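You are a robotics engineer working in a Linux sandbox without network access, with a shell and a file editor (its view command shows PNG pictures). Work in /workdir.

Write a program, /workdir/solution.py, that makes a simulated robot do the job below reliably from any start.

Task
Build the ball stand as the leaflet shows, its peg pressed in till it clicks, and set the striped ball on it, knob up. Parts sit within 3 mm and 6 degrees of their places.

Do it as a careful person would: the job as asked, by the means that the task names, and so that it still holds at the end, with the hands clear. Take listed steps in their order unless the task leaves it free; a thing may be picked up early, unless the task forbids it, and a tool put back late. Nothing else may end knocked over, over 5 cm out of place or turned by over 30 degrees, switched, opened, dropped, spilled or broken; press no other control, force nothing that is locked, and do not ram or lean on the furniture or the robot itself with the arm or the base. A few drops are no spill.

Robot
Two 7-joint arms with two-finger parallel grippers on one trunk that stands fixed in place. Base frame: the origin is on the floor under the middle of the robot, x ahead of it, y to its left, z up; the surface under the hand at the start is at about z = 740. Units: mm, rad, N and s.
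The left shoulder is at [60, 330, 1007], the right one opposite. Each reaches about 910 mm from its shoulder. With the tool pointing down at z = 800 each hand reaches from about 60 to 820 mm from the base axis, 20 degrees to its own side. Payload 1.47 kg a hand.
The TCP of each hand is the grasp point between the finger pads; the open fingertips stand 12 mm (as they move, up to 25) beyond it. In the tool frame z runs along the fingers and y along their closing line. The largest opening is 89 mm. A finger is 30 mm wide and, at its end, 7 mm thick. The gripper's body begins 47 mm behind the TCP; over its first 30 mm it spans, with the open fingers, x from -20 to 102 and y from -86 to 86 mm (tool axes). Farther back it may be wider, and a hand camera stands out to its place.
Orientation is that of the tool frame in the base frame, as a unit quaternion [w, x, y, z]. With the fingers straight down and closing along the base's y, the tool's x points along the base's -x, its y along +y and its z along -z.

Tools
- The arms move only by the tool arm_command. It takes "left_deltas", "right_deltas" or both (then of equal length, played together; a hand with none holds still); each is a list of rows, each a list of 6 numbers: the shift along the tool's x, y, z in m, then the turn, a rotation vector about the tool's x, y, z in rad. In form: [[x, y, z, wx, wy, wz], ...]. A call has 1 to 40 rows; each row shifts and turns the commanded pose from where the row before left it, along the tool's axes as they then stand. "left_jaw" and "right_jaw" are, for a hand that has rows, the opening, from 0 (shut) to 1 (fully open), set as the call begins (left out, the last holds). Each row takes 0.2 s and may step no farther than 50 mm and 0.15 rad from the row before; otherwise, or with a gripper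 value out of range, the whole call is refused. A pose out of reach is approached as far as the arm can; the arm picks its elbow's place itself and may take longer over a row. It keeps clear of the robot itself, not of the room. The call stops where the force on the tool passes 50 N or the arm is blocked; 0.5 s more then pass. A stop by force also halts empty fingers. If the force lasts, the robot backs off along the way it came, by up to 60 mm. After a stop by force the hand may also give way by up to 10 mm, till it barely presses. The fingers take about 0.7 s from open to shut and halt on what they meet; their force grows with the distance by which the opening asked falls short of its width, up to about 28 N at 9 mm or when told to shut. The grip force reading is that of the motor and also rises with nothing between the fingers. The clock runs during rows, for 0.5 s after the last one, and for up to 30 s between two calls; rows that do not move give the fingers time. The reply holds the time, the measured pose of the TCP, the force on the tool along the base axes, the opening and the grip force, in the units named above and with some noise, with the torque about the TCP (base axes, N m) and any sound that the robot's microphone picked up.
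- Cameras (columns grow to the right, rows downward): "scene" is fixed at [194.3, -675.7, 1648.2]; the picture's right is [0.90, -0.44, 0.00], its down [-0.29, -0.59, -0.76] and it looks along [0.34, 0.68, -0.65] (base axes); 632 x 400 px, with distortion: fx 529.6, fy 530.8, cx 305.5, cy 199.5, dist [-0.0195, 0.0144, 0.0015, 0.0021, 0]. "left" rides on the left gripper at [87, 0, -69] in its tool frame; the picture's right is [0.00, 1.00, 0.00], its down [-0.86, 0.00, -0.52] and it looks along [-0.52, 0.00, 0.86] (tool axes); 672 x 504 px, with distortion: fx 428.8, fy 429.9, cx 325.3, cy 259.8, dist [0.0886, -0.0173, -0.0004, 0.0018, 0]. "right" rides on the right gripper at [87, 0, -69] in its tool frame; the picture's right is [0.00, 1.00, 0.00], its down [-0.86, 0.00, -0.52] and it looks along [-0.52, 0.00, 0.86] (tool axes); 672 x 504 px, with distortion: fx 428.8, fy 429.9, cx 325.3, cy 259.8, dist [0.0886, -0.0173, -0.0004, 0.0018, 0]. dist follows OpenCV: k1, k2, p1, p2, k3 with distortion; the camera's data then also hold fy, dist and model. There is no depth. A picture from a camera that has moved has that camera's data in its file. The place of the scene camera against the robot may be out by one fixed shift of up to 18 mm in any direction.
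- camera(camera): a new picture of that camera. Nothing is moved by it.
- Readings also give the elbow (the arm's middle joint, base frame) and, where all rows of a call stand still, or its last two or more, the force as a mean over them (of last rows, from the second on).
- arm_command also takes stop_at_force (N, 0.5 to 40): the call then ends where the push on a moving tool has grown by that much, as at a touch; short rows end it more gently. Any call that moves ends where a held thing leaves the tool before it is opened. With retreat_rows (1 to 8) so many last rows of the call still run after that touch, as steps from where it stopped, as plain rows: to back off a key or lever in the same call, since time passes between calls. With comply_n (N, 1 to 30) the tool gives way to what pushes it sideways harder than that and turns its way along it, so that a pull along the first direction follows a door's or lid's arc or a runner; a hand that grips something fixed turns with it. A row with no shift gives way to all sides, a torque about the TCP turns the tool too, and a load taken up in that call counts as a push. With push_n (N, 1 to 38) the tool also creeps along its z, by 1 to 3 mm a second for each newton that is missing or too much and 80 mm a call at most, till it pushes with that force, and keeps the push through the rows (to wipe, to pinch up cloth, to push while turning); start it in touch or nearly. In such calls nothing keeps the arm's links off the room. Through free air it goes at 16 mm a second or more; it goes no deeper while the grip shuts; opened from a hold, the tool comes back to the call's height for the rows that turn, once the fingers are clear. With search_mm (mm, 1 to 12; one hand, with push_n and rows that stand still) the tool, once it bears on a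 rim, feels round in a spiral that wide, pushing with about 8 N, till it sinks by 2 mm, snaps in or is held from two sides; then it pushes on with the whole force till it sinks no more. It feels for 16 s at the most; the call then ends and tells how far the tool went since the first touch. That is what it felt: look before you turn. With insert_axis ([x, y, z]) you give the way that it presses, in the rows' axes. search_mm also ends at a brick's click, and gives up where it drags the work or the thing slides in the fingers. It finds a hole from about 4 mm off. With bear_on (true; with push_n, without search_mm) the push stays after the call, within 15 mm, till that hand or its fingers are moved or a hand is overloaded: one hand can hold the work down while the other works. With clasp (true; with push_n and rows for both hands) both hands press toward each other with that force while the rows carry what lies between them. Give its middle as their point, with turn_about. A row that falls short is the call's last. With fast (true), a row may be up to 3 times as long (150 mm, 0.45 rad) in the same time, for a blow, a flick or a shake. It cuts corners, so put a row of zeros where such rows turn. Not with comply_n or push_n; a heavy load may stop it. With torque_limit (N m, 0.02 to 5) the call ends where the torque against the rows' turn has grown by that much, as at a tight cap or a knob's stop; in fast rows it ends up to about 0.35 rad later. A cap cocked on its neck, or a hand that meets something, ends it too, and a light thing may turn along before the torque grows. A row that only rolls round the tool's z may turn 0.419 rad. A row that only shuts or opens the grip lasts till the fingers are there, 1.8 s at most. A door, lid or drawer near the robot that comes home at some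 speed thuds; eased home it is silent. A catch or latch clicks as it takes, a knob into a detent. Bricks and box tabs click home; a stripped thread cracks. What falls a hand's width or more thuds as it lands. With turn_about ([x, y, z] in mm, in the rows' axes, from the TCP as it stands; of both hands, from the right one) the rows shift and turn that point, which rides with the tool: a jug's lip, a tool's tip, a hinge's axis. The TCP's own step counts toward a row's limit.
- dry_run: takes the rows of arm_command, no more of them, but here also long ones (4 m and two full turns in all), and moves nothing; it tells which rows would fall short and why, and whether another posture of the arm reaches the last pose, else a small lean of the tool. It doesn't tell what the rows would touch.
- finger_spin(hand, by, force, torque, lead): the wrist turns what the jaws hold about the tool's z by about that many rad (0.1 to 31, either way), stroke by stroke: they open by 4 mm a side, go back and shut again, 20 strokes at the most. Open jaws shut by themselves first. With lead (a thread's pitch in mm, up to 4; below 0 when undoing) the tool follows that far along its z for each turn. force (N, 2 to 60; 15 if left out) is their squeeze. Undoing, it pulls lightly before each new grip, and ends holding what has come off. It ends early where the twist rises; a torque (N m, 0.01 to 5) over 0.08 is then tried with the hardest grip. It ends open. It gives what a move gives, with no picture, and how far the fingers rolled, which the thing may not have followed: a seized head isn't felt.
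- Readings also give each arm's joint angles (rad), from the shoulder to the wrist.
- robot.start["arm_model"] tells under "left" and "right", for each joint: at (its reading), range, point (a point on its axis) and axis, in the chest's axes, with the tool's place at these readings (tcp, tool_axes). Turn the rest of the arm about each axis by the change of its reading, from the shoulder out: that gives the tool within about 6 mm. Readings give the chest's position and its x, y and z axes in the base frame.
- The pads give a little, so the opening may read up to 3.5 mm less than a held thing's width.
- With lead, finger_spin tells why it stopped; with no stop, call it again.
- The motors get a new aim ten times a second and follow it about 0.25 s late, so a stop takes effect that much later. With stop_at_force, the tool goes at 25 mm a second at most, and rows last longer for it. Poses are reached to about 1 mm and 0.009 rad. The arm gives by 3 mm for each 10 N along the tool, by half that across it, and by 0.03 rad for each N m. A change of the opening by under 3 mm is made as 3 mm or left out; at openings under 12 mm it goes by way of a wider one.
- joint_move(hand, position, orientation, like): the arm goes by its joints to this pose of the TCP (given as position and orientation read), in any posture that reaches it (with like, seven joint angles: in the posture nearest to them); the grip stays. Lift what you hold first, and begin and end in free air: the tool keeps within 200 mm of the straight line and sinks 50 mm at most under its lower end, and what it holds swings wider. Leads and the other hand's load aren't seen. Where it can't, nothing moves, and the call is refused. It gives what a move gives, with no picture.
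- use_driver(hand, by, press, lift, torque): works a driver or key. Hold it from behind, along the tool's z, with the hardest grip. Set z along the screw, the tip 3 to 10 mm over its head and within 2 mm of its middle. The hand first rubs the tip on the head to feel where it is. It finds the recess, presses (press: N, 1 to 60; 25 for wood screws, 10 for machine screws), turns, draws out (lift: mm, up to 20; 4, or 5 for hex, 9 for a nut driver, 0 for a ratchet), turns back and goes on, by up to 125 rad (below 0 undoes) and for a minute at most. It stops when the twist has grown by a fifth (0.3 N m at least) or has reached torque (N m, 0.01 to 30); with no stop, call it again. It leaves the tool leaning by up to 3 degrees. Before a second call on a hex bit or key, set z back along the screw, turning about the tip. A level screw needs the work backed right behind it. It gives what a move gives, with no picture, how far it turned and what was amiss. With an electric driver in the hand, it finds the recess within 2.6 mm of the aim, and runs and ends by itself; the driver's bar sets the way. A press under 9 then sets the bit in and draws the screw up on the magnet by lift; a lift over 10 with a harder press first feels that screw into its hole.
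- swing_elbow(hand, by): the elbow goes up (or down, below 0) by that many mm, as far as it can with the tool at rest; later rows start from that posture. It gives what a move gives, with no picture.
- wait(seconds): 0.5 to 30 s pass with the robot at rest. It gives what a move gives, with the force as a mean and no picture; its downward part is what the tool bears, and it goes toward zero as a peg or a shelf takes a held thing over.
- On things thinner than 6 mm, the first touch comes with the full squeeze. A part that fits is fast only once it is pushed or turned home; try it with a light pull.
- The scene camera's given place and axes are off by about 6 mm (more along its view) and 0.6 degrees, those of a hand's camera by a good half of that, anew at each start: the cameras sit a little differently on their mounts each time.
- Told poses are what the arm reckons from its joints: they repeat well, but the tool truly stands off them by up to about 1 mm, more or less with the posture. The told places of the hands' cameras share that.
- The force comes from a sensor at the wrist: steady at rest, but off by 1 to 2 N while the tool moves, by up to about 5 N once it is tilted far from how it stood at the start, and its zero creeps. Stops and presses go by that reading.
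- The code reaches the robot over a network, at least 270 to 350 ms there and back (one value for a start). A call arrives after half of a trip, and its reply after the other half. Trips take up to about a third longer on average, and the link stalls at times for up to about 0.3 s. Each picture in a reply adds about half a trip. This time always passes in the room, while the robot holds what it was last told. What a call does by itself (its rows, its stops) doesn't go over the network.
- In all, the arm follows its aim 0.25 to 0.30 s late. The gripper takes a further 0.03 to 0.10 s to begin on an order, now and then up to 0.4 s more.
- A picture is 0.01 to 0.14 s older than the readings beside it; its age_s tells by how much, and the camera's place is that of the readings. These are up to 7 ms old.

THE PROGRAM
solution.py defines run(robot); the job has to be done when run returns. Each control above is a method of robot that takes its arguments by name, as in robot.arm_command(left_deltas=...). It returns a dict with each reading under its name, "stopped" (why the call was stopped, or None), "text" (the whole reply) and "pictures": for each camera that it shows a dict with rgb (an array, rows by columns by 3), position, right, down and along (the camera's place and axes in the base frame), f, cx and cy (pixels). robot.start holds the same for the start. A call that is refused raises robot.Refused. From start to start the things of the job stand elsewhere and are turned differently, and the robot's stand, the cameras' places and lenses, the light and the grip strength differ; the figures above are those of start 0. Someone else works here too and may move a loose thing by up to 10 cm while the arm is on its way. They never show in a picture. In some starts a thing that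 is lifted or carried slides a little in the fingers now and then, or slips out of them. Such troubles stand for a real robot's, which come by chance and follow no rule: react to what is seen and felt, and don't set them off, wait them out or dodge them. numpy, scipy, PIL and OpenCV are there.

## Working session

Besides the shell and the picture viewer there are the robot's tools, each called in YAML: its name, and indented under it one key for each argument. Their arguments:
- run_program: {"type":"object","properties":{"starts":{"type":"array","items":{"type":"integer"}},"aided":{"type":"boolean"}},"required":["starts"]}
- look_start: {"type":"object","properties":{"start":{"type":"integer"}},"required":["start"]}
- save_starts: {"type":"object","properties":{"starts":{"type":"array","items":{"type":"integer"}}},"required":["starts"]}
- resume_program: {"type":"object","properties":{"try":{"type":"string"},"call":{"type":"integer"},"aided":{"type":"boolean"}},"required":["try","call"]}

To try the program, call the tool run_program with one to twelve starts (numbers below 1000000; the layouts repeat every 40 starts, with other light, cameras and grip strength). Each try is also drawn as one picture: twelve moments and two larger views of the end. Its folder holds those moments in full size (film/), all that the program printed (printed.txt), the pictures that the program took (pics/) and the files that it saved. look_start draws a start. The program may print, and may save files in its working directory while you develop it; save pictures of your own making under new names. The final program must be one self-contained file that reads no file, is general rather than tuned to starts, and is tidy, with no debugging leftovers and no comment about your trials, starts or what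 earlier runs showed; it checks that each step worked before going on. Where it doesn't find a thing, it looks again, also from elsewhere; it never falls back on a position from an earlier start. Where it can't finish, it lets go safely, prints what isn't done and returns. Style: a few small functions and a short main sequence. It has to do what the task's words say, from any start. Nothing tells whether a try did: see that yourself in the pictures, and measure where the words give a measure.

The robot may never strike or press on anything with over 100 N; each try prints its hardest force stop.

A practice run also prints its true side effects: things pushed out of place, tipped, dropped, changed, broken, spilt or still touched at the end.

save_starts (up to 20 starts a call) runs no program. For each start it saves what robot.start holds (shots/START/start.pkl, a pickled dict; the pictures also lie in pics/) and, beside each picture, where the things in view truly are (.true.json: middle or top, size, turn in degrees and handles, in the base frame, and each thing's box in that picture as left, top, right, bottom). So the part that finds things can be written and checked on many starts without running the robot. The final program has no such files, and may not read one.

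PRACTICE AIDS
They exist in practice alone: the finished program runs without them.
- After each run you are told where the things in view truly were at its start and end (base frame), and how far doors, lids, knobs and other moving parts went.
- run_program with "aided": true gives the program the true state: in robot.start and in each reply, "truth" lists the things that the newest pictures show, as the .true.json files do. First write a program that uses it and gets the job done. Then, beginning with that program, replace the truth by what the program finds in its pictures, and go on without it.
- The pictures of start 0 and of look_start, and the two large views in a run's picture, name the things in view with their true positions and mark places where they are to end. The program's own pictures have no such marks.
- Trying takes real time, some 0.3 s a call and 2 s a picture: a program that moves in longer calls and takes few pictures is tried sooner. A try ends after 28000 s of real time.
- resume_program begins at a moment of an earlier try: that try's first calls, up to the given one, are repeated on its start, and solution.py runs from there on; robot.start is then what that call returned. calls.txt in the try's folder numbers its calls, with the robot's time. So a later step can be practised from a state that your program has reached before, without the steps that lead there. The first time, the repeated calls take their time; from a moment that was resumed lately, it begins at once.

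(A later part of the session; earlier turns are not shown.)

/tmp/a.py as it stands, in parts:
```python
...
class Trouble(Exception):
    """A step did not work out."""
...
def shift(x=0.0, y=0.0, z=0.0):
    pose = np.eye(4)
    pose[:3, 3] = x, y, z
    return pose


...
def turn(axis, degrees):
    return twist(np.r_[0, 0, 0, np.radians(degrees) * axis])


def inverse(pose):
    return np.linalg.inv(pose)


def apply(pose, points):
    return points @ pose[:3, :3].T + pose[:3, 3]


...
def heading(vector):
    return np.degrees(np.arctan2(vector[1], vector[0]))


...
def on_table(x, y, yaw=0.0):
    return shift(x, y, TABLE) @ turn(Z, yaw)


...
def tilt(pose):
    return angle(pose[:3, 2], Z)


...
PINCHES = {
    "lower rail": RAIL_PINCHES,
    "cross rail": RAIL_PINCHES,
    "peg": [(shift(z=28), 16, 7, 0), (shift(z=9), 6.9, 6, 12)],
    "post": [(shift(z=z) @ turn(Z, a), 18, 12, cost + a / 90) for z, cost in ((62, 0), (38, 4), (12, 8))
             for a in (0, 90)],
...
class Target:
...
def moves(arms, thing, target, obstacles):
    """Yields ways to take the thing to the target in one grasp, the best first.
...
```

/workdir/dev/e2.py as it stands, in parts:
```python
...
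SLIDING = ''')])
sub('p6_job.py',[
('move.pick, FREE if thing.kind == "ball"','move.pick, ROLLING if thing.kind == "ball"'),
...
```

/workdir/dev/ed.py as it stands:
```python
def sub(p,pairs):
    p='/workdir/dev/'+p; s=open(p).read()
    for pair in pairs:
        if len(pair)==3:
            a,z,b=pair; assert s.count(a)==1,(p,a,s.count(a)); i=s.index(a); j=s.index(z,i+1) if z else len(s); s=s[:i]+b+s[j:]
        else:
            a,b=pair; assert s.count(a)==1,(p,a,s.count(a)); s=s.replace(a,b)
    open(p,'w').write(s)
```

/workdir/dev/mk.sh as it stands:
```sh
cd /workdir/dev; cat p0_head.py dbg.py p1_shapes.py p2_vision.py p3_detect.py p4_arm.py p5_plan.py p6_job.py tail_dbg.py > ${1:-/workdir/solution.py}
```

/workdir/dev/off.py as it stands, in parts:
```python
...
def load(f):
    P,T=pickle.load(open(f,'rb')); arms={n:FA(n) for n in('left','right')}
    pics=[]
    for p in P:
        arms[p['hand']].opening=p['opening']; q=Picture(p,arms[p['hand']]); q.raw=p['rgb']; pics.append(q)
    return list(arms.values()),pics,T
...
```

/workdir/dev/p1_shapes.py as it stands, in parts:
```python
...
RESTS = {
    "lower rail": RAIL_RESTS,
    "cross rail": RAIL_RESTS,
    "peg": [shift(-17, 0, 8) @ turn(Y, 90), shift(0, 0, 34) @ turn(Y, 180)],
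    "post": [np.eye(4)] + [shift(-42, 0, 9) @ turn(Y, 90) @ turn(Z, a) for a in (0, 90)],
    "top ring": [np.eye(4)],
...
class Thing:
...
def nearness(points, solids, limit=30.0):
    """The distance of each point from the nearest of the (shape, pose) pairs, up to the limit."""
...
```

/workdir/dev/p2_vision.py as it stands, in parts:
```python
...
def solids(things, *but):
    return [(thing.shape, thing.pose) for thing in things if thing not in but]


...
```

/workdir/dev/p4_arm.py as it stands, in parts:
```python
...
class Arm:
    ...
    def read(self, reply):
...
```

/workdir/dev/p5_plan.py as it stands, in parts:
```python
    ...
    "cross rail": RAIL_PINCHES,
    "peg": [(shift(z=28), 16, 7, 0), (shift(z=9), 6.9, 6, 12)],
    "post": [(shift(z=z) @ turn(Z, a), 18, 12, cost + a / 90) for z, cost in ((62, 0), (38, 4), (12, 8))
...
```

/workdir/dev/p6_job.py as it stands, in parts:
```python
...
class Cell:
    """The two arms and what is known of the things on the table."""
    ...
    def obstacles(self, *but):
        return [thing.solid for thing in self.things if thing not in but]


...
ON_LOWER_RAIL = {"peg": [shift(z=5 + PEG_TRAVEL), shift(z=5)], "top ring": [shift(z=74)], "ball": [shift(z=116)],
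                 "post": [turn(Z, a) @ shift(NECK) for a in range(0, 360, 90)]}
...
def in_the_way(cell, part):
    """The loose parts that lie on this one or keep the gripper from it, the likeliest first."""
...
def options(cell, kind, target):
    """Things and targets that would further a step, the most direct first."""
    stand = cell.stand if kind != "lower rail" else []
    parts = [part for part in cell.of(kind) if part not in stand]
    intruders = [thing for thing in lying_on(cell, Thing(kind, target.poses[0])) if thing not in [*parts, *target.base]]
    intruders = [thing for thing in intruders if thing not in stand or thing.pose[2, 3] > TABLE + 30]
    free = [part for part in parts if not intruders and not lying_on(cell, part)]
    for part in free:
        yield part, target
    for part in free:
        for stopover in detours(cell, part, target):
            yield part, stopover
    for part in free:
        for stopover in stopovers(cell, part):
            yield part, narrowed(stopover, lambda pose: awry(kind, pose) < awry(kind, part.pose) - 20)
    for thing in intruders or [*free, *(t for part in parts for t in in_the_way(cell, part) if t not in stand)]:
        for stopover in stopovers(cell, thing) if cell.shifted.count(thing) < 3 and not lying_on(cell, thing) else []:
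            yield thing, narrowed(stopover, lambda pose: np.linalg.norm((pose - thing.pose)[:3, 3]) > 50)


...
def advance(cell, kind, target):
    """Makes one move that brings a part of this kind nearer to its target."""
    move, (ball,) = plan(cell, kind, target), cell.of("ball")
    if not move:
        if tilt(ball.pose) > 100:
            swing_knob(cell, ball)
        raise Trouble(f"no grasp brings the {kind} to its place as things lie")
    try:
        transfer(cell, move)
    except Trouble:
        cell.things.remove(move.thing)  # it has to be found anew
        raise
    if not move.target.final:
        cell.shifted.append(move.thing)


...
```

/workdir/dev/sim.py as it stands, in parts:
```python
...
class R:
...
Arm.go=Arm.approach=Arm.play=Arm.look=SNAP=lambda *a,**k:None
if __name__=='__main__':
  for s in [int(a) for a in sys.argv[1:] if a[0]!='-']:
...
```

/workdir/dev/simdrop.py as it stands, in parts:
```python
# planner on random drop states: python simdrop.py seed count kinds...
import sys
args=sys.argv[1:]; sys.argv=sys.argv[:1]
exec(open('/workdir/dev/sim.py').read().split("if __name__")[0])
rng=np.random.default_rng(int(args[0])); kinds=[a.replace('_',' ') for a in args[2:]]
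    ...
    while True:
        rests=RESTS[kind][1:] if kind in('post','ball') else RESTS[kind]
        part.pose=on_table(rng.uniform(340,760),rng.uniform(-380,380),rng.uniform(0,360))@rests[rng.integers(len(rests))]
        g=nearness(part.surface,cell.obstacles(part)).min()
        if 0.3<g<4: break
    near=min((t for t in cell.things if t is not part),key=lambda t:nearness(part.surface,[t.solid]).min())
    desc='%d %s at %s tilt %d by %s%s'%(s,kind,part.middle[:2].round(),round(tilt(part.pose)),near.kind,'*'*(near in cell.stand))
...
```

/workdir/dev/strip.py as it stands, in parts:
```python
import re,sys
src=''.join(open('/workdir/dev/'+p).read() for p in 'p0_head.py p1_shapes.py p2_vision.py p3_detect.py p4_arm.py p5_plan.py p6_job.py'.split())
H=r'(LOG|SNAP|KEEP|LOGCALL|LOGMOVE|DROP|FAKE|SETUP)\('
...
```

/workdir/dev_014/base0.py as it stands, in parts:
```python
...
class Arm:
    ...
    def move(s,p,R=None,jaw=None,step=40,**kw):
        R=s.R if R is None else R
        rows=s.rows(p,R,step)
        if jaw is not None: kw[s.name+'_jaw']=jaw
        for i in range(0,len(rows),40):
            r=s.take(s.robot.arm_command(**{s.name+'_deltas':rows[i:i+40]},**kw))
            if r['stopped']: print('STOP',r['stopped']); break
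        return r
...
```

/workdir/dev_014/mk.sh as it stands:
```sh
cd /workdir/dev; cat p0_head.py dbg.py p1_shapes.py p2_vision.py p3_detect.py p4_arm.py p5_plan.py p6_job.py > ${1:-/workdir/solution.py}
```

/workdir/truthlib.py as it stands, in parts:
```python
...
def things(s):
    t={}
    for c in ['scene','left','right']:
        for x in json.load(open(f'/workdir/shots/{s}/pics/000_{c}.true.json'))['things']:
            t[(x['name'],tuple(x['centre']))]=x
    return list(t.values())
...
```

```bash
cd /workdir/dev; python - <<'EOF'
s=open('simdrop.py').read()
s=s.replace("        if 0.3<g<4: break\n","        if 0.3<g<12 and (not os.environ.get('NEAR') or nearness(part.surface,solids(cell.stand)).min()<12): break\n")
s=s.replace("        part.pose=on_table(rng.uniform(340,760),rng.uniform(-380,380),","        part.pose=on_table(*(cell.site+rng.uniform(-110,110,2) if os.environ.get('NEAR') else (rng.uniform(340,760),rng.uniform(-380,380))),")
s=s.replace("        rests=RESTS[kind][1:] if kind in('post','ball') else RESTS[kind]\n","        rests=RESTS[kind][1:] if kind in('post','ball') else RESTS[kind][:1] if kind=='peg' else RESTS[kind]\n")
open('simdrop.py','w').write(s)
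from ed import sub
sub('p5_plan.py',[('''    "peg": [(shift(z=28), 16, 7, 0), (shift(z=9), 6.9, 6, 12)],''','''    "peg": [(shift(z=28), 16, 7, 0), (shift(z=17.1) @ turn(X, 90), 34.2, 6, 10), (shift(z=9), 6.9, 6, 12)],''')])
EOF
export OMP_NUM_THREADS=1 OPENBLAS_NUM_THREADS=1
(NEAR=1 timeout 280 python simdrop.py 1 30 peg > /tmp/a.txt 2>&1 & sleep 3; NEAR=1 timeout 280 python simdrop.py 2 30 post > /tmp/b.txt 2>&1; wait); cat /tmp/a.txt /tmp/b.txt
```

```text
0 ok 10 peg at [436. 138.] tilt 90 by lower rail* 138s gl~28 gl~26 gr16
1 ok 15 peg at [327.   5.] tilt 90 by cross rail* 29s gl~10 gl16
2 ok 19 peg at [ 436. -138.] tilt 90 by cross rail* 16s gr~1 gl16
3 ok 15 peg at [ 447. -138.] tilt 90 by cross rail* 31s gr~11 gl16
4 ok 4 peg at [367.  41.] tilt 90 by cross rail* 22s gl~11 gr16
5 ok 25 peg at [306. -27.] tilt 90 by cross rail* 1s gr17
6 ok 0 peg at [369. -93.] tilt 90 by cross rail* 39s gr~14 gl16
0 ok 25 post at [420.  77.] tilt 90 by cross rail* 103s pl~9 pl~14 pl0
1 ok 7 post at [ 466. -145.] tilt 90 by lower rail* 27s pl0 pr~15 pl1
2 ok 10 post at [360.  63.] tilt 90 by lower rail* 92s pl0 pl0 pl~12 pl~15 pl0
```

```bash
cd /workdir/dev; cat > t_hem.py <<'EOF'
# how often a part lying by the stand has no grasp at all
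import sys
args=sys.argv[1:]; sys.argv=sys.argv[:1]
exec(open('/workdir/dev/sim.py').read().split("if __name__")[0])
rng=np.random.default_rng(int(args[0])); kind=args[2].replace('_',' '); cell=Cell(R(0)); bad=0
if os.environ.get('OLD'): del PINCHES['peg'][1]
for n in range(int(args[1])):
    base=on_table(rng.uniform(380,420),rng.uniform(-220,220),45)
    cell.things=[Thing('lower rail',base),Thing('cross rail',base@turn(Z,90))]
    if kind=='post': cell.things+=[Thing('post',base@ON_LOWER_RAIL['post'][i]) for i in (0,2,1)[:n%4]]
    cell.stand=list(cell.things)
    while True:
        rests=RESTS[kind][1:] if kind=='post' else RESTS[kind][:1]
        part=Thing(kind,on_table(*base[:2,3]+rng.uniform(-110,110,2),rng.uniform(0,360))@rests[rng.integers(len(rests))])
        if 0.3<nearness(part.surface,cell.obstacles()).min()<12: break
    cell.things.append(part); t0=time.time()
    ok=any(moves(cell.arms,part,Target([part.pose]),cell.obstacles(part)))
    if not ok:
        bad+=1; extra=''
        if 'drags' in globals():
            t1=time.time(); w=next(drags(cell,part),None); extra=('no drag' if w is None else 'drag lean %.0f step %s'%(180-tilt(w[1]),w[2].round()))+' %.0fs'%(time.time()-t1)
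        print(n,len(cell.stand)-2,apply(inverse(base),part.middle)[:2].round(),round(heading((inverse(base)@part.pose)[:3,2])),'%.0fs'%(time.time()-t0),extra,flush=True)
print(kind,'hemmed in',bad,'of',n+1)
EOF
export OMP_NUM_THREADS=1 OPENBLAS_NUM_THREADS=1
(timeout 200 python t_hem.py 1 60 peg > /tmp/a.txt 2>&1 & sleep 3; timeout 200 python t_hem.py 2 60 post > /tmp/b.txt 2>&1; wait); cat /tmp/a.txt /tmp/b.txt
```

```text
0 0 [-38.  23.] 3 10s 
14 0 [-20. -58.] 99 13s 
18 0 [-35. -39.] 96 5s 
19 0 [ 69. -24.] 157 4s 
21 0 [-24.  34.] 86 6s 
25 0 [ 46. -23.] -121 7s 
31 0 [-19.  44.] 89 5s 
32 0 [-59. -18.] -5 8s 
35 0 [-45. -24.] -170 6s 
44 0 [-57.  33.] -146 7s 
50 0 [-34. -54.] 70 5s 
51 0 [-30.  47.] -128 5s 
54 0 [ 39. -33.] 21 7s 
57 0 [81. 20.] -176 12s 
peg hemmed in 14 of 60
42 2 [26. 53.] -87 3s 
58 2 [-58. -24.] 175 4s 
post hemmed in 2 of 60
```

```bash
cd /workdir/dev; python - <<'EOF'
from ed import sub
sub('p5_plan.py',[('''    "peg": [(shift(z=28), 16, 7, 0), (shift(z=17.1) @ turn(X, 90), 34.2, 6, 10), (shift(z=9), 6.9, 6, 12)],''','''    "peg": [(shift(z=28), 16, 7, 0), (shift(z=9), 6.9, 6, 12)],''')])
sub('p6_job.py',[
('''    for thing in intruders or [*free, *(t for part in parts for t in in_the_way(cell, part) if t not in stand)]:
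''','''    locked = stand if cell.clicked else []
    for thing in intruders or [*free, *(t for part in parts for t in in_the_way(cell, part) if t not in locked)]:
'''),
('''        raise Trouble(f"no grasp brings the {kind} to its place as things lie")
    try:
''','''        raise Trouble(f"no grasp brings the {kind} to its place as things lie")
    if move.thing in cell.stand and kind in ("cross rail", "peg"):
        cell.site = None  # the rails are in the way, so the stand is begun anew where there is more room
    try:
'''),
])
EOF
sed -n '/^def options/,/^def plan/p;/^def advance/,/^def give_up/p' p6_job.py; grep -n -E " (49[0-9]|50[0-9]|51[0-9])\.[0-9]" ../runs/028_start295/calls.txt | cut -c1-140 | head; head -3 ../runs/028_start295/calls.txt | cut -c1-200
```

```text
def options(cell, kind, target):
    """Things and targets that would further a step, the most direct first."""
    stand = cell.stand if kind != "lower rail" else []
    parts = [part for part in cell.of(kind) if part not in stand]
    intruders = [thing for thing in lying_on(cell, Thing(kind, target.poses[0])) if thing not in [*parts, *target.base]]
    intruders = [thing for thing in intruders if thing not in stand or thing.pose[2, 3] > TABLE + 30]
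    free = [part for part in parts if not intruders and not lying_on(cell, part)]
    for part in free:
        yield part, target
    for part in free:
        for stopover in detours(cell, part, target):
            yield part, stopover
    for part in free:
        for stopover in stopovers(cell, part):
            yield part, narrowed(stopover, lambda pose: awry(kind, pose) < awry(kind, part.pose) - 20)
    locked = stand if cell.clicked else []
    for thing in intruders or [*free, *(t for part in parts for t in in_the_way(cell, part) if t not in locked)]:
        for stopover in stopovers(cell, thing) if cell.shifted.count(thing) < 3 and not lying_on(cell, thing) else []:
            yield thing, narrowed(stopover, lambda pose: np.linalg.norm((pose - thing.pose)[:3, 3]) > 50)


def plan(cell, kind, target):
def advance(cell, kind, target):
    """Makes one move that brings a part of this kind nearer to its target."""
    move, (ball,) = plan(cell, kind, target), cell.of("ball")
    if not move:
        if tilt(ball.pose) > 100:
            swing_knob(cell, ball)
        raise Trouble(f"no grasp brings the {kind} to its place as things lie")
    if move.thing in cell.stand and kind in ("cross rail", "peg"):
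        cell.site = None  # the rails are in the way, so the stand is begun anew where there is more room
    try:
        transfer(cell, move)
    except Trouble:
        cell.things.remove(move.thing)  # it has to be found anew
        raise
    if not move.target.final:
        cell.shifted.append(move.thing)


def work_on(cell, kind, place, base):
    """Takes the next action toward one of the leaflet's steps; the lower rail is laid out before all others."""
    (lower,), (peg,) = cell.of("lower rail"), cell.of("peg")
    astray = cell.site is None or np.linalg.norm(lower.pose[:2, 3] - cell.site) > 25
    if not cell.stand or kind == "cross rail" and astray:
        cell.site = next(free_spots(cell, lower))
        advance(cell, "lower rail", Target([on_table(*cell.site, yaw) for yaw in (45, -45)], final=True))
    elif kind == "peg" and sits(peg, raised(place, PEG_TRAVEL), PEG_TRAVEL + 3, 15):
        press_peg(cell, peg, base[0])
    else:
        advance(cell, kind, Target([raised(place, PEG_TRAVEL * (kind == "peg"))], base, ENTRY[kind], final=True))


def give_up(cell, robot, to_do):
208:208 490.4 s arm_command
209:209 491.7 s arm_command
210:210 492.0 s camera
211:211 494.2 s arm_command
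212:212 494.5 s camera
213:213 496.1 s arm_command
214:214 498.8 s arm_command
215:215 501.1 s arm_command
216:216 502.8 s arm_command
217:217 506.6 s arm_command
1 6.5 s arm_command
2 7.7 s joint_move
3 14.3 s arm_command
```

```bash
cd /workdir/dev; python - <<'EOF'
from ed import sub
sub('p6_job.py',[('''    if move.thing in cell.stand and kind in ("cross rail", "peg"):
        cell.site = None  # the rails are in the way, so the stand is begun anew where there is more room
''','''    if kind == "peg" and move.thing in cell.stand:
        cell.site = None  # the peg lies too close to the rails, so they are laid out anew elsewhere
''')])
EOF
cd /workdir; sh dev/mk.sh
```

```text
(no output)
```

resume_program:
  try: "028_start295"
  call: 216
  aided: true

```text
start 295: the program ran to its end; ended at 1413 s after 431 calls; force stops 0; side effects: none; picture: runs/029_start295/film.png
truly, at the start (base frame, mm): lower rail middle [639.0, 366.0, 752.0], turned -145.0 degrees; cross rail middle [690.0, 192.0, 752.0], turned 76.0 degrees; slotted post middle [463.0, 91.0, 782.0], turned 7.0 degrees; slotted post middle [459.0, 151.0, 782.0], turned -110.0 degrees; slotted post middle [623.0, 196.0, 782.0], turned -78.0 degrees; slotted post middle [576.0, 169.0, 782.0], turned 13.0 degrees; top ring middle [694.0, -198.0, 745.0], turned -99.0 degrees; striped ball middle [671.0, -60.0, 801.0], turned 99.0 degrees; locking peg middle [393.0, 85.0, 748.0], turned -35.0 degrees; peg block middle [525.0, -155.0, 752.0], turned -90.0 degrees; cork ring middle [575.0, -315.0, 747.0], turned -90.0 degrees
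truly, at the end (base frame, mm): lower rail middle [384.0, 290.0, 752.0], turned -135.0 degrees; cross rail middle [384.0, 290.0, 752.0], turned 135.0 degrees; slotted post middle [422.0, 328.0, 782.0], turned 45.0 degrees; slotted post middle [346.0, 328.0, 782.0], turned -45.0 degrees; slotted post middle [345.0, 252.0, 782.0], turned 45.0 degrees; slotted post middle [422.0, 251.0, 782.0], turned -45.0 degrees; top ring middle [384.0, 290.0, 819.0], turned -45.0 degrees; locking peg middle [384.0, 290.0, 762.0], turned -55.0 degrees; cork ring middle [575.0, -315.0, 747.0], turned -90.0 degrees; peg block middle [525.0, -155.0, 752.0], turned -90.0 degrees
Setback: the ball slipped out of the fingers.
The stand is built and the ball sits on it.
```

```bash
cd /workdir/dev; grep -E "MOVE|TROUBLE|PRESS|THING ball" ../runs/029_start295/log.txt | cut -c1-170; python strip.py; cp ../solution.py final_v2.py; wc ../solution.py
```

```text
 884 THING ball [671.43 -59.9  788.26] yaw 0.0 tilt 0.1 new | vs truth [1.1 0.1 0.3] yaw -9.0 tilt 0.1/0.0
 932 MOVE cross rail right stop cost 1.4 [380. -71. 740.] tilt 0 lean 0 -> [ 390. -280.  740.] tilt 0 lean 0
1028 MOVE lower rail left final cost 0.0 [380. -70. 740.] tilt 0 lean 0 -> [380. 290. 740.] tilt 0 lean 0
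1104 MOVE cross rail left final cost 5.3 [ 391. -280.  740.] tilt 0 lean 10 -> [381. 290. 740.] tilt 0 lean 10
1205 MOVE peg left stop cost 1.2 [448. -52. 748.] tilt 90 lean 0 -> [467. -10. 748.] tilt 90 lean 0
1282 MOVE peg left final cost 15.7 [468.  -9. 748.] tilt 90 lean 50 -> [382. 290. 754.] tilt 0 lean 40
1390 PRESS 0.01
1408 MOVE post left final cost 0.0 [463.  90. 740.] tilt 0 lean 0 -> [422. 327. 740.] tilt 0 lean 0
1485 MOVE post left final cost 0.8 [623. 196. 740.] tilt 0 lean 10 -> [345. 251. 740.] tilt 0 lean 10
1603 MOVE post left final cost 0.5 [459. 151. 740.] tilt 0 lean 10 -> [346. 328. 740.] tilt 0 lean 10
1684 MOVE post left final cost 0.0 [575. 169. 740.] tilt 0 lean 0 -> [422. 251. 740.] tilt 0 lean 0
1754 MOVE top ring right final cost 1.2 [ 694. -198.  740.] tilt 0 lean 0 -> [384. 288. 814.] tilt 0 lean 0
1836 MOVE ball right final cost 2.0 [671. -60. 788.] tilt 0 lean 20 -> [384. 290. 856.] tilt 0 lean 20
1866 TROUBLE the ball slipped out of the fingers
2026 THING ball [574.75  59.81 788.28] yaw 15.2 tilt 57.6 new | vs truth [ 0.6 -0.4  0.6] yaw 30.2 tilt 57.6/58.0
2026 MOVE ball left final cost 4.2 [575.  60. 788.] tilt 58 lean 28 -> [384. 289. 856.] tilt 0 lean 30
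2259 THING ball [384.27 288.94 855.9 ] yaw 89.9 tilt 1.6  | vs truth [ 0.4  0.3 -0.1] yaw 43.9 tilt 1.6/1.0
undefined set()
unused set() set()
big calibrate 27
big moves 28
1526 lines
 1525  9457 72283 ../solution.py
```

View /workdir/runs/029_start295/film.png

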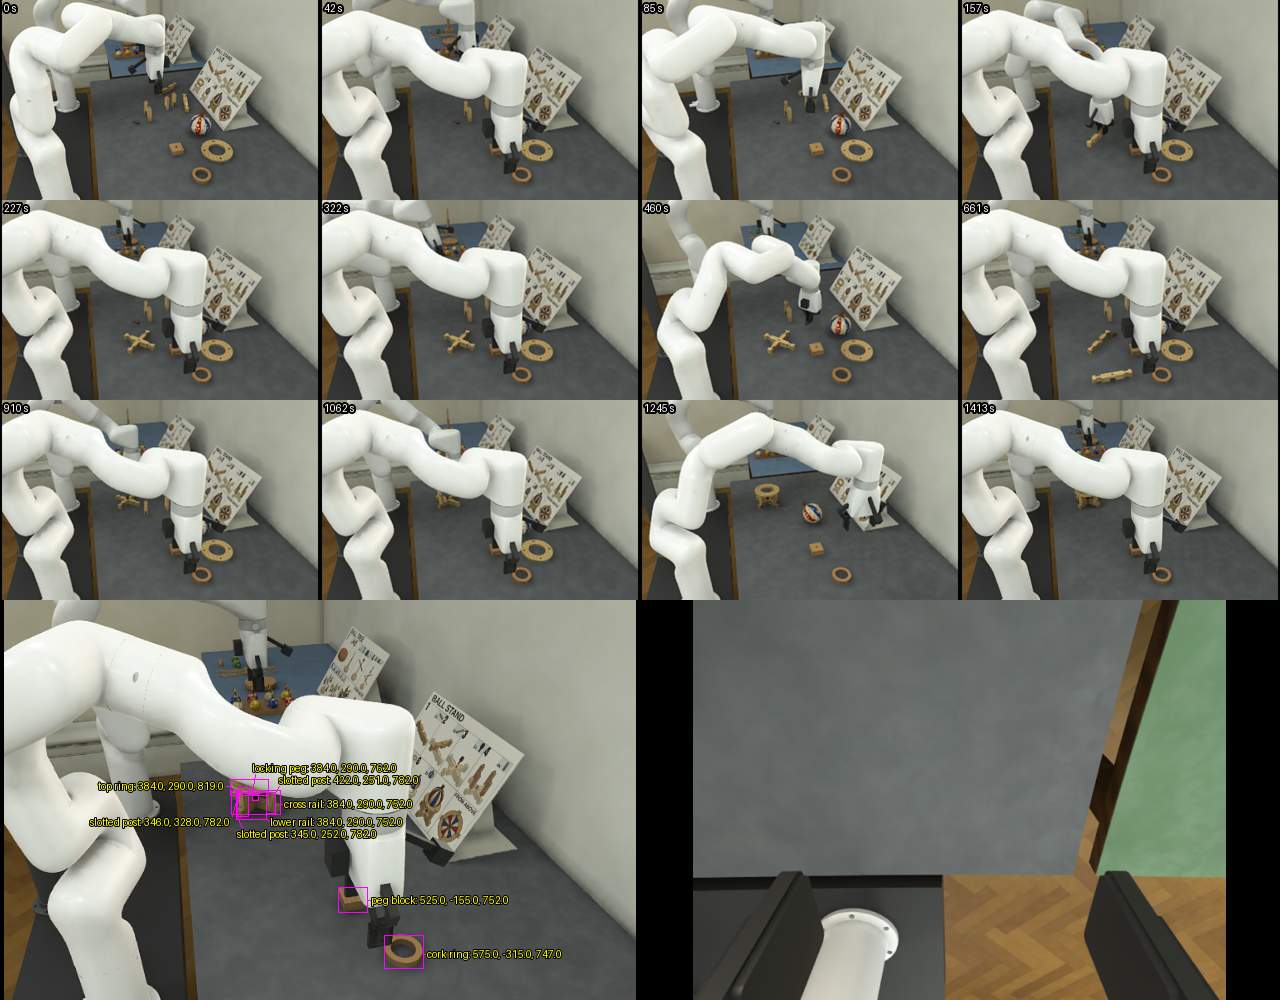

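```bash
cd /workdir; grep -n -E "LOG|SNAP|KEEP|STILL|DROP|FAKE|SETUP|OVERTIME|_recent|truth|open\(|pickle|print\(" solution.py; python -m py_compile solution.py && echo compiled; tail -32 solution.py; ls runs | sed 's/.*start//' | sort -n | uniq | tail -14 | xargs
```

```text
1504:    print("Not done:", ", ".join(kind for kind, _, _ in to_do) or "the check of all the steps")
1516:                print("The stand is built and the ball sits on it.")
1521:            print(f"Setback: {trouble}.")
compiled
    elif kind == "peg" and sits(peg, raised(place, PEG_TRAVEL), PEG_TRAVEL + 3, 15):
        press_peg(cell, peg, base[0])
    else:
        advance(cell, kind, Target([raised(place, PEG_TRAVEL * (kind == "peg"))], base, ENTRY[kind], final=True))


def give_up(cell, robot, to_do):
    with contextlib.suppress(Trouble, robot.Refused):
        for arm in cell.arms:
            park(cell, arm)
    print("Not done:", ", ".join(kind for kind, _, _ in to_do) or "the check of all the steps")


def run(robot):
    """Works through the steps. The whole table is looked over first, last, and after each setback."""
    cell, to_do, setbacks = Cell(robot), [], 0
    for _ in range(60):
        try:
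            if setbacks or not to_do:
                survey(cell)
                to_do = take_stock(cell)
            if not to_do:
                print("The stand is built and the ball sits on it.")
                return
            work_on(cell, *to_do[0])
            to_do, setbacks = take_stock(cell), 0
        except (Trouble, robot.Refused) as trouble:
            print(f"Setback: {trouble}.")
            setbacks += 1
        if setbacks > 8:
            break
    give_up(cell, robot, to_do)
274 276 277 278 280 281 283 285 286 288 290 292 295 297
```

run_program:
  starts: [300,301,302,303,304,305,306,307,308,309,310,311]

```text
start 300: the program ran to its end; ended at 968 s after 431 calls; force stops 0; side effects: none; picture: runs/030_start300/film.png
truly, at the start (base frame, mm): lower rail middle [592.0, 87.0, 752.0], turned -151.0 degrees; cross rail middle [675.0, 358.0, 752.0], turned -57.0 degrees; slotted post middle [435.0, 71.0, 782.0], turned -37.0 degrees; slotted post middle [559.0, 239.0, 782.0], turned -101.0 degrees; slotted post middle [685.0, 184.0, 782.0], turned -97.0 degrees; slotted post middle [547.0, 201.0, 782.0], turned 1.0 degrees; top ring middle [777.0, -188.0, 745.0], turned -41.0 degrees; striped ball middle [643.0, -99.0, 801.0], turned -163.0 degrees; locking peg middle [538.0, -33.0, 748.0], turned -152.0 degrees; peg block middle [525.0, -155.0, 752.0], turned -90.0 degrees; cork ring middle [575.0, -315.0, 747.0], turned -90.0 degrees; leaflet middle [892.0, 237.0, 873.0], turned -97.0 degrees
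truly, at the end (base frame, mm): lower rail middle [380.0, -71.0, 752.0], turned 45.0 degrees; cross rail middle [380.0, -71.0, 752.0], turned -45.0 degrees; slotted post middle [418.0, -32.0, 782.0], turned 45.0 degrees; slotted post middle [419.0, -109.0, 782.0], turned 135.0 degrees; top ring middle [381.0, -70.0, 819.0], turned -135.0 degrees; striped ball middle [381.0, -70.0, 869.0], turned -147.0 degrees; cork ring middle [575.0, -315.0, 747.0], turned -90.0 degrees; peg block middle [525.0, -155.0, 752.0], turned -90.0 degrees
Setback: the peg is not where it should be.
Setback: the peg is not where it should be.
The stand is built and the ball sits on it.

start 301: the program ran to its end; ended at 669 s after 310 calls; force stops 0; side effects: none; picture: runs/030_start301/film.png
truly, at the start (base frame, mm): lower rail middle [524.0, -28.0, 752.0], turned 116.0 degrees; cross rail middle [707.0, 220.0, 752.0], turned 83.0 degrees; slotted post middle [467.0, 201.0, 782.0], turned 28.0 degrees; slotted post middle [597.0, 277.0, 782.0], turned -88.0 degrees; slotted post middle [564.0, 135.0, 782.0], turned -91.0 degrees; slotted post middle [566.0, 211.0, 782.0], turned -12.0 degrees; top ring middle [742.0, -125.0, 745.0], turned 51.0 degrees; striped ball middle [545.0, -360.0, 809.0], turned -99.0 degrees; locking peg middle [383.0, -44.0, 748.0], turned -152.0 degrees; peg block middle [525.0, -155.0, 752.0], turned -90.0 degrees; cork ring middle [545.0, -360.0, 747.0], turned -99.0 degrees
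truly, at the end (base frame, mm): lower rail middle [533.0, -2.0, 752.0], turned -136.0 degrees; cross rail middle [533.0, -2.0, 752.0], turned 134.0 degrees; slotted post middle [571.0, -41.0, 782.0], turned -45.0 degrees; slotted post middle [495.0, 37.0, 782.0], turned -45.0 degrees; slotted post middle [494.0, -40.0, 782.0], turned 45.0 degrees; slotted post middle [571.0, 36.0, 782.0], turned 44.0 degrees; top ring middle [533.0, -2.0, 819.0], turned 45.0 degrees; striped ball middle [533.0, -2.0, 869.0], turned -54.0 degrees; locking peg middle [533.0, -2.0, 762.0], turned 42.0 degrees; cork ring middle [545.0, -359.0, 747.0], turned -99.0 degrees; peg block middle [525.0, -155.0, 752.0], turned -90.0 degrees
The stand is built and the ball sits on it.

start 302: the program ran to its end; ended at 733 s after 333 calls; force stops 0; side effects: none; picture: runs/030_start302/film.png
truly, at the start (base frame, mm): lower rail middle [620.0, -94.0, 752.0], turned 1.0 degrees; cross rail middle [661.0, 116.0, 752.0], turned -170.0 degrees; slotted post middle [536.0, 156.0, 782.0], turned 30.0 degrees; slotted post middle [706.0, 234.0, 782.0], turned -89.0 degrees; slotted post middle [618.0, 187.0, 782.0], turned -78.0 degrees; slotted post middle [526.0, 227.0, 782.0], turned -35.0 degrees; top ring middle [737.0, -231.0, 745.0], turned 138.0 degrees; striped ball middle [534.0, -13.0, 801.0], turned 180.0 degrees; locking peg middle [631.0, -46.0, 748.0], turned 133.0 degrees; peg block middle [525.0, -155.0, 752.0], turned -90.0 degrees; cork ring middle [575.0, -315.0, 747.0], turned -90.0 degrees; blue ball middle [554.0, 954.0, 791.0], turned 0.0 degrees; red ball middle [622.0, 954.0, 791.0], turned 0.0 degrees; ball board middle [520.0, 990.0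, 750.0], turned -90.0 degrees
truly, at the end (base frame, mm): lower rail middle [381.0, 112.0, 752.0], turned 45.0 degrees; cross rail middle [381.0, 112.0, 752.0], turned -45.0 degrees; slotted post middle [419.0, 150.0, 782.0], turned 45.0 degrees; slotted post middle [343.0, 150.0, 782.0], turned -45.0 degrees; top ring middle [382.0, 112.0, 819.0], turned 45.0 degrees; striped ball middle [382.0, 112.0, 869.0], turned 180.0 degrees; cork ring middle [575.0, -315.0, 747.0], turned -90.0 degrees; peg block middle [525.0, -155.0, 752.0], turned -90.0 degrees
The stand is built and the ball sits on it.

start 303: the program ran to its end; ended at 880 s after 409 calls; force stops 0; side effects: none; picture: runs/030_start303/film.png
truly, at the start (base frame, mm): lower rail middle [532.0, 63.0, 752.0], turned -6.0 degrees; cross rail middle [745.0, 270.0, 752.0], turned 106.0 degrees; slotted post middle [512.0, 234.0, 782.0], turned -23.0 degrees; slotted post middle [687.0, 322.0, 782.0], turned -90.0 degrees; slotted post middle [683.0, 179.0, 782.0], turned -71.0 degrees; slotted post middle [674.0, 243.0, 782.0], turned 3.0 degrees; top ring middle [700.0, -135.0, 745.0], turned -96.0 degrees; striped ball middle [736.0, -146.0, 811.0], turned -110.0 degrees; locking peg middle [579.0, -12.0, 748.0], turned 5.0 degrees; peg block middle [525.0, -105.0, 752.0], turned -90.0 degrees; cork ring middle [575.0, -265.0, 747.0], turned -90.0 degrees
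truly, at the end (base frame, mm): lower rail middle [413.0, 38.0, 752.0], turned 44.0 degrees; cross rail middle [413.0, 38.0, 752.0], turned 134.0 degrees; slotted post middle [451.0, -1.0, 782.0], turned -46.0 degrees; slotted post middle [376.0, 76.0, 782.0], turned -46.0 degrees; slotted post middle [374.0, 0.0, 782.0], turned -136.0 degrees; slotted post middle [452.0, 75.0, 782.0], turned 44.0 degrees; top ring middle [413.0, 38.0, 819.0], turned -45.0 degrees; striped ball middle [414.0, 38.0, 869.0], turned -155.0 degrees; cork ring middle [575.0, -266.0, 747.0], turned -90.0 degrees
The stand is built and the ball sits on it.

start 304: the program ran to its end; ended at 842 s after 394 calls; force stops 0; side effects: none; picture: runs/030_start304/film.png
truly, at the start (base frame, mm): lower rail middle [671.0, -23.0, 752.0], turned 79.0 degrees; cross rail middle [486.0, -117.0, 752.0], turned -92.0 degrees; slotted post middle [598.0, 51.0, 782.0], turned -11.0 degrees; slotted post middle [518.0, 18.0, 782.0], turned -90.0 degrees; slotted post middle [614.0, 101.0, 782.0], turned -98.0 degrees; slotted post middle [663.0, 151.0, 782.0], turned -1.0 degrees; top ring middle [707.0, -194.0, 745.0], turned -89.0 degrees; striped ball middle [671.0, -355.0, 809.0], turned -125.0 degrees; locking peg middle [605.0, -12.0, 748.0], turned 39.0 degrees; peg block middle [525.0, -255.0, 752.0], turned -90.0 degrees; cork ring middle [671.0, -355.0, 747.0], turned -125.0 degrees
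truly, at the end (base frame, mm): lower rail middle [383.0, 98.0, 752.0], turned 46.0 degrees; cross rail middle [383.0, 98.0, 752.0], turned -45.0 degrees; slotted post middle [421.0, 137.0, 782.0], turned 45.0 degrees; slotted post middle [345.0, 136.0, 782.0], turned -45.0 degrees; top ring middle [384.0, 98.0, 819.0], turned -45.0 degrees; striped ball middle [384.0, 98.0, 869.0], turned -24.0 degrees; peg block middle [525.0, -255.0, 752.0], turned -90.0 degrees; cork ring middle [671.0, -355.0, 747.0], turned -125.0 degrees
Setback: the ball slipped out of the fingers.
The stand is built and the ball sits on it.

start 305: the program ran to its end; ended at 689 s after 313 calls; force stops 0; side effects: none; picture: runs/030_start305/film.png
truly, at the start (base frame, mm): lower rail middle [443.0, -27.0, 752.0], turned 95.0 degrees; cross rail middle [419.0, 222.0, 752.0], turned -175.0 degrees; slotted post middle [592.0, 66.0, 782.0], turned 39.0 degrees; slotted post middle [590.0, 128.0, 782.0], turned -77.0 degrees; slotted post middle [702.0, 189.0, 782.0], turned -129.0 degrees; slotted post middle [540.0, 284.0, 782.0], turned 9.0 degrees; top ring middle [769.0, -82.0, 745.0], turned 54.0 degrees; striped ball middle [576.0, -28.0, 801.0], turned -73.0 degrees; locking peg middle [469.0, 134.0, 748.0], turned 139.0 degrees; peg block middle [525.0, -155.0, 752.0], turned -90.0 degrees; cork ring middle [575.0, -315.0, 747.0], turned -90.0 degrees
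truly, at the end (base frame, mm): lower rail middle [381.0, -1.0, 752.0], turned 135.0 degrees; cross rail middle [381.0, -1.0, 752.0], turned -135.0 degrees; slotted post middle [419.0, -39.0, 782.0], turned -45.0 degrees; slotted post middle [419.0, 37.0, 782.0], turned 45.0 degrees; slotted post middle [343.0, 38.0, 782.0], turned 135.0 degrees; slotted post middle [342.0, -39.0, 782.0], turned -135.0 degrees; top ring middle [381.0, 0.0, 819.0], turned -45.0 degrees; striped ball middle [381.0, 0.0, 869.0], turned -58.0 degrees; locking peg middle [381.0, -1.0, 762.0], turned 43.0 degrees; cork ring middle [575.0, -315.0, 747.0], turned -90.0 degrees; peg block middle [525.0, -155.0, 752.0], turned -90.0 degrees
The stand is built and the ball sits on it.

start 306: the program ran to its end; ended at 738 s after 341 calls; force stops 0; side effects: none; picture: runs/030_start306/film.png
truly, at the start (base frame, mm): lower rail middle [555.0, 59.0, 752.0], turned 87.0 degrees; cross rail middle [455.0, 85.0, 752.0], turned -87.0 degrees; slotted post middle [599.0, 170.0, 782.0], turned 23.0 degrees; slotted post middle [458.0, 234.0, 782.0], turned -84.0 degrees; slotted post middle [582.0, 222.0, 782.0], turned -96.0 degrees; slotted post middle [581.0, 294.0, 782.0], turned 34.0 degrees; top ring middle [744.0, -64.0, 745.0], turned -178.0 degrees; striped ball middle [597.0, -283.0, 809.0], turned -61.0 degrees; locking peg middle [624.0, -448.0, 748.0], turned 20.0 degrees; peg block middle [525.0, -155.0, 752.0], turned -90.0 degrees; cork ring middle [597.0, -283.0, 747.0], turned -61.0 degrees; leaflet middle [779.0, 244.0, 873.0], turned -96.0 degrees
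truly, at the end (base frame, mm): lower rail middle [386.0, -270.0, 752.0], turned -44.0 degrees; cross rail middle [385.0, -270.0, 752.0], turned -135.0 degrees; slotted post middle [348.0, -308.0, 782.0], turned -135.0 degrees; slotted post middle [424.0, -308.0, 782.0], turned -44.0 degrees; top ring middle [387.0, -270.0, 819.0], turned -134.0 degrees; striped ball middle [387.0, -270.0, 869.0], turned -61.0 degrees; cork ring middle [597.0, -283.0, 747.0], turned -61.0 degrees; peg block middle [525.0, -155.0, 752.0], turned -90.0 degrees
The stand is built and the ball sits on it.

start 307: the program ran to its end; ended at 889 s after 400 calls; force stops 0; side effects: none; picture: runs/030_start307/film.png
truly, at the start (base frame, mm): lower rail middle [694.0, 115.0, 752.0], turned -25.0 degrees; cross rail middle [510.0, -87.0, 752.0], turned -176.0 degrees; slotted post middle [539.0, 75.0, 782.0], turned -20.0 degrees; slotted post middle [570.0, 215.0, 782.0], turned -50.0 degrees; slotted post middle [681.0, 194.0, 782.0], turned -109.0 degrees; slotted post middle [618.0, 235.0, 782.0], turned -13.0 degrees; top ring middle [788.0, -115.0, 745.0], turned -168.0 degrees; striped ball middle [793.0, -122.0, 799.0], turned 140.0 degrees; locking peg middle [682.0, 25.0, 748.0], turned 48.0 degrees; peg block middle [625.0, -155.0, 752.0], turned -90.0 degrees; cork ring middle [675.0, -315.0, 747.0], turned -90.0 degrees
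truly, at the end (base frame, mm): cross rail middle [383.0, 61.0, 752.0], turned -45.0 degrees; slotted post middle [344.0, 99.0, 782.0], turned -45.0 degrees; top ring middle [383.0, 62.0, 819.0], turned -135.0 degrees; striped ball middle [383.0, 62.0, 869.0], turned 171.0 degrees; cork ring middle [675.0, -315.0, 747.0], turned -90.0 degrees
The stand is built and the ball sits on it.

start 308: the program ran to its end; ended at 688 s after 317 calls; force stops 0; side effects: none; picture: runs/030_start308/film.png
truly, at the start (base frame, mm): lower rail middle [545.0, 235.0, 752.0], turned -88.0 degrees; cross rail middle [617.0, 43.0, 752.0], turned -101.0 degrees; slotted post middle [503.0, 120.0, 782.0], turned -37.0 degrees; slotted post middle [642.0, 172.0, 782.0], turned -87.0 degrees; slotted post middle [745.0, 93.0, 782.0], turned -94.0 degrees; slotted post middle [592.0, 198.0, 782.0], turned -20.0 degrees; top ring middle [758.0, -181.0, 745.0], turned 0.0 degrees; striped ball middle [734.0, -329.0, 801.0], turned -87.0 degrees; locking peg middle [715.0, -13.0, 748.0], turned 147.0 degrees; peg block middle [575.0, -155.0, 752.0], turned -90.0 degrees; cork ring middle [625.0, -315.0, 747.0], turned -90.0 degrees
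truly, at the end (base frame, mm): lower rail middle [431.0, -23.0, 752.0], turned -46.0 degrees; cross rail middle [431.0, -23.0, 752.0], turned 44.0 degrees; slotted post middle [470.0, 14.0, 782.0], turned 44.0 degrees; slotted post middle [393.0, 16.0, 782.0], turned -46.0 degrees; slotted post middle [468.0, -62.0, 782.0], turned -46.0 degrees; top ring middle [431.0, -23.0, 819.0], turned 44.0 degrees; striped ball middle [431.0, -23.0, 869.0], turned -132.0 degrees; locking peg middle [431.0, -23.0, 762.0], turned -135.0 degrees; cork ring middle [625.0, -315.0, 747.0], turned -90.0 degrees
The stand is built and the ball sits on it.

start 309: the program ran to its end; ended at 851 s after 398 calls; force stops 0; side effects: none; picture: runs/030_start309/film.png
truly, at the start (base frame, mm): lower rail middle [701.0, -49.0, 752.0], turned 171.0 degrees; cross rail middle [444.0, 83.0, 752.0], turned 31.0 degrees; slotted post middle [524.0, 184.0, 782.0], turned -29.0 degrees; slotted post middle [547.0, 242.0, 782.0], turned -52.0 degrees; slotted post middle [542.0, 109.0, 782.0], turned -78.0 degrees; slotted post middle [598.0, 175.0, 782.0], turned 3.0 degrees; top ring middle [733.0, -186.0, 745.0], turned 108.0 degrees; striped ball middle [388.0, -259.0, 801.0], turned 86.0 degrees; locking peg middle [647.0, 37.0, 748.0], turned 10.0 degrees; peg block middle [525.0, -155.0, 752.0], turned -90.0 degrees; cork ring middle [575.0, -315.0, 747.0], turned -90.0 degrees
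truly, at the end (base frame, mm): lower rail middle [384.0, 250.0, 752.0], turned -134.0 degrees; cross rail middle [383.0, 250.0, 752.0], turned 135.0 degrees; slotted post middle [421.0, 289.0, 782.0], turned 46.0 degrees; slotted post middle [345.0, 288.0, 782.0], turned -45.0 degrees; slotted post middle [422.0, 212.0, 782.0], turned -45.0 degrees; top ring middle [384.0, 250.0, 819.0], turned 135.0 degrees; striped ball middle [384.0, 250.0, 869.0], turned 146.0 degrees; peg block middle [525.0, -155.0, 752.0], turned -90.0 degrees
Setback: the peg is not where it should be.
The stand is built and the ball sits on it.

start 310: the program ran to its end; ended at 1269 s after 560 calls; force stops 0; side effects: none; picture: runs/030_start310/film.png
truly, at the start (base frame, mm): lower rail middle [574.0, 42.0, 752.0], turned -160.0 degrees; cross rail middle [620.0, 356.0, 752.0], turned -7.0 degrees; slotted post middle [553.0, 125.0, 782.0], turned 22.0 degrees; slotted post middle [528.0, 177.0, 782.0], turned -100.0 degrees; slotted post middle [645.0, 140.0, 782.0], turned -114.0 degrees; slotted post middle [716.0, 211.0, 782.0], turned -11.0 degrees; top ring middle [782.0, -57.0, 745.0], turned -29.0 degrees; striped ball middle [746.0, -282.0, 809.0], turned -102.0 degrees; locking peg middle [603.0, -166.0, 748.0], turned 26.0 degrees; peg block middle [575.0, -105.0, 752.0], turned -90.0 degrees
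truly, at the end (base frame, mm): lower rail middle [432.0, 15.0, 752.0], turned -134.0 degrees; cross rail middle [432.0, 14.0, 752.0], turned -44.0 degrees; slotted post middle [469.0, 53.0, 782.0], turned 46.0 degrees; slotted post middle [470.0, -23.0, 782.0], turned 136.0 degrees; top ring middle [432.0, 14.0, 819.0], turned -44.0 degrees; striped ball middle [432.0, 14.0, 869.0], turned -101.0 degrees
Setback: the lower rail slipped out of the fingers.
Setback: the lower rail slipped out of the fingers.
Setback: the post slipped out of the fingers.
The stand is built and the ball sits on it.

start 311: the program ran to its end; ended at 885 s after 400 calls; force stops 0; side effects: none; picture: runs/030_start311/film.png
truly, at the start (base frame, mm): lower rail middle [628.0, -2.0, 752.0], turned 168.0 degrees; cross rail middle [686.0, 105.0, 752.0], turned -163.0 degrees; slotted post middle [543.0, 163.0, 782.0], turned -34.0 degrees; slotted post middle [682.0, 190.0, 782.0], turned -119.0 degrees; slotted post middle [502.0, 135.0, 782.0], turned -94.0 degrees; slotted post middle [616.0, 254.0, 782.0], turned -4.0 degrees; top ring middle [755.0, -142.0, 745.0], turned 80.0 degrees; striped ball middle [677.0, -320.0, 781.0], turned -137.0 degrees; locking peg middle [492.0, 0.0, 748.0], turned 66.0 degrees; peg block middle [525.0, -155.0, 752.0], turned -90.0 degrees; cork ring middle [575.0, -315.0, 747.0], turned -90.0 degrees; leaflet middle [907.0, 225.0, 873.0], turned -93.0 degrees
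truly, at the end (base frame, mm): lower rail middle [383.0, 241.0, 752.0], turned -135.0 degrees; cross rail middle [383.0, 241.0, 752.0], turned 136.0 degrees; slotted post middle [344.0, 279.0, 782.0], turned -44.0 degrees; slotted post middle [422.0, 203.0, 782.0], turned 135.0 degrees; slotted post middle [421.0, 280.0, 782.0], turned 45.0 degrees; slotted post middle [344.0, 203.0, 782.0], turned 45.0 degrees; top ring middle [383.0, 242.0, 819.0], turned 136.0 degrees; striped ball middle [383.0, 242.0, 869.0], turned -127.0 degrees; locking peg middle [383.0, 241.0, 762.0], turned 35.0 degrees; cork ring middle [575.0, -315.0, 747.0], turned -90.0 degrees; peg block middle [525.0, -155.0, 752.0], turned -90.0 degrees
The stand is built and the ball sits on it.
```

```bash
cd /workdir; cat dev/ends.py; ls runs/030_start300/pics | tail -4; ls runs/030_start300; cmp solution.py runs/030_start300/solution.py && echo same
```

```text
# usage: ends.py runprefix out.png : crop of the stand in the last survey of each run
import sys,glob,json,cv2,numpy as np
ims=[]
for d in sorted(glob.glob('/workdir/runs/%s_*'%sys.argv[1]),key=lambda d:int(d.split('start')[1])):
    fs=sorted(f for f in glob.glob(d+'/pics/*.png') if 'scene' not in f)[-20:]
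    # the ball: triangulate the red stripes roughly by a vote on the plane z=860
    G=np.stack(np.meshgrid(np.arange(300,700,5.),np.arange(-400,400,5.),indexing='ij'),-1); P=np.dstack([G,np.full(G.shape[:2],865.)]); vote=0; cams=[]
    for f in fs:
        j=json.load(open(f[:-4]+'.json')); im=cv2.imread(f); R=np.array([j['right'],j['down'],j['along']]); cams.append((im,j,R))
        L=(P-j['position'])@R.T; uv=(L[...,:2]/np.maximum(L[...,2:],1)*j['f']+[j['cx'],j['cy']]).astype('float32')
        b,g,r=np.moveaxis(np.log(im+12.),-1,0); m=cv2.blur((((r-g)>0.8)|((b-r)>0.55)).astype('float32'),(61,61))
        vote=vote+cv2.remap(m,uv,None,cv2.INTER_LINEAR)
    c=P[np.unravel_index(vote.argmax(),vote.shape)]-[0,0,45]; best=[]
    for im,j,R in cams:
        L=R@(c-j['position']); uv=L[:2]/L[2]*j['f']+[j['cx'],j['cy']]; h=int(125*j['f']/L[2])
        slant=np.hypot(*(c-j['position'])[:2])/np.linalg.norm(c-j['position'])
        if L[2]>0 and 0<uv[0]<672 and 0<uv[1]<504: best.append((-min(uv[0],672-uv[0],uv[1],504-uv[1])/h,cv2.resize(cv2.getRectSubPix(im,(2*h,2*h),(float(uv[0]),float(uv[1]))),(330,330),interpolation=cv2.INTER_CUBIC)))
    best.sort(key=lambda b:b[0]); pair=[best[0][1],best[min(1,len(best)-1)][1]] if best else [np.zeros((330,330,3),'uint8')]*2
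    o=np.hstack(pair); cv2.putText(o,d.split('start')[1],(5,25),0,0.9,(0,255,255),2); ims.append(o)
while len(ims)%3: ims.append(0*ims[0])
cv2.imwrite(sys.argv[2],np.vstack([np.hstack(ims[i:i+3]) for i in range(0,len(ims),3)]))
476_right.json
476_right.png
478_right.json
478_right.png
calls.txt
film
film.png
pics
printed.txt
solution.py
same
```

```bash
cd /workdir; python dev/ends.py 030 v/m.png
cat > dev/pegs.py <<'EOF'
# crop of the stand's middle in the picture taken after the peg was pressed
import sys,glob,json,cv2,numpy as np
SITE={300:(380,-71),301:(533,-2),302:(381,112),303:(413,38),304:(383,98),305:(381,-1),306:(386,-270),307:(383,61),308:(431,-23),309:(384,250),310:(432,15),311:(383,241)}
ims=[]
for s,(x,y) in SITE.items():
    best=None
    for f in sorted(glob.glob(f'/workdir/runs/030_start{s}/pics/*.json')):
        if 'scene' in f or 'true' in f: continue
        j=json.load(open(f)); R=np.array([j['right'],j['down'],j['along']]); c=np.array([x,y,770.])
        tcp=np.array(j['position'])+R.T@np.array([0,-38.5,104.4])*[1,1,1]
        L=R@(c-j['position']); uv=L[:2]/L[2]*j['f']+[j['cx'],j['cy']]
        if abs(j['along'][2]+0.856)<0.01 and abs(j['position'][2]-933)<6 and abs(np.hypot(*(c-j['position'])[:2])-87)<6: best=(f,uv,L[2],j['f'])
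    f,uv,d,fo=best; im=cv2.imread(f[:-5]+'.png'); h=int(45*fo/d)
    o=cv2.resize(cv2.getRectSubPix(im,(2*h,2*h),(float(uv[0]),float(uv[1]))),(330,330),interpolation=cv2.INTER_CUBIC); cv2.putText(o,str(s),(5,25),0,0.9,(0,255,255),2); ims.append(o)
cv2.imwrite('/workdir/v/m2.png',np.vstack([np.hstack(ims[i:i+4]) for i in range(0,12,4)]))
EOF
python dev/pegs.py
```

```text
(no output)
```

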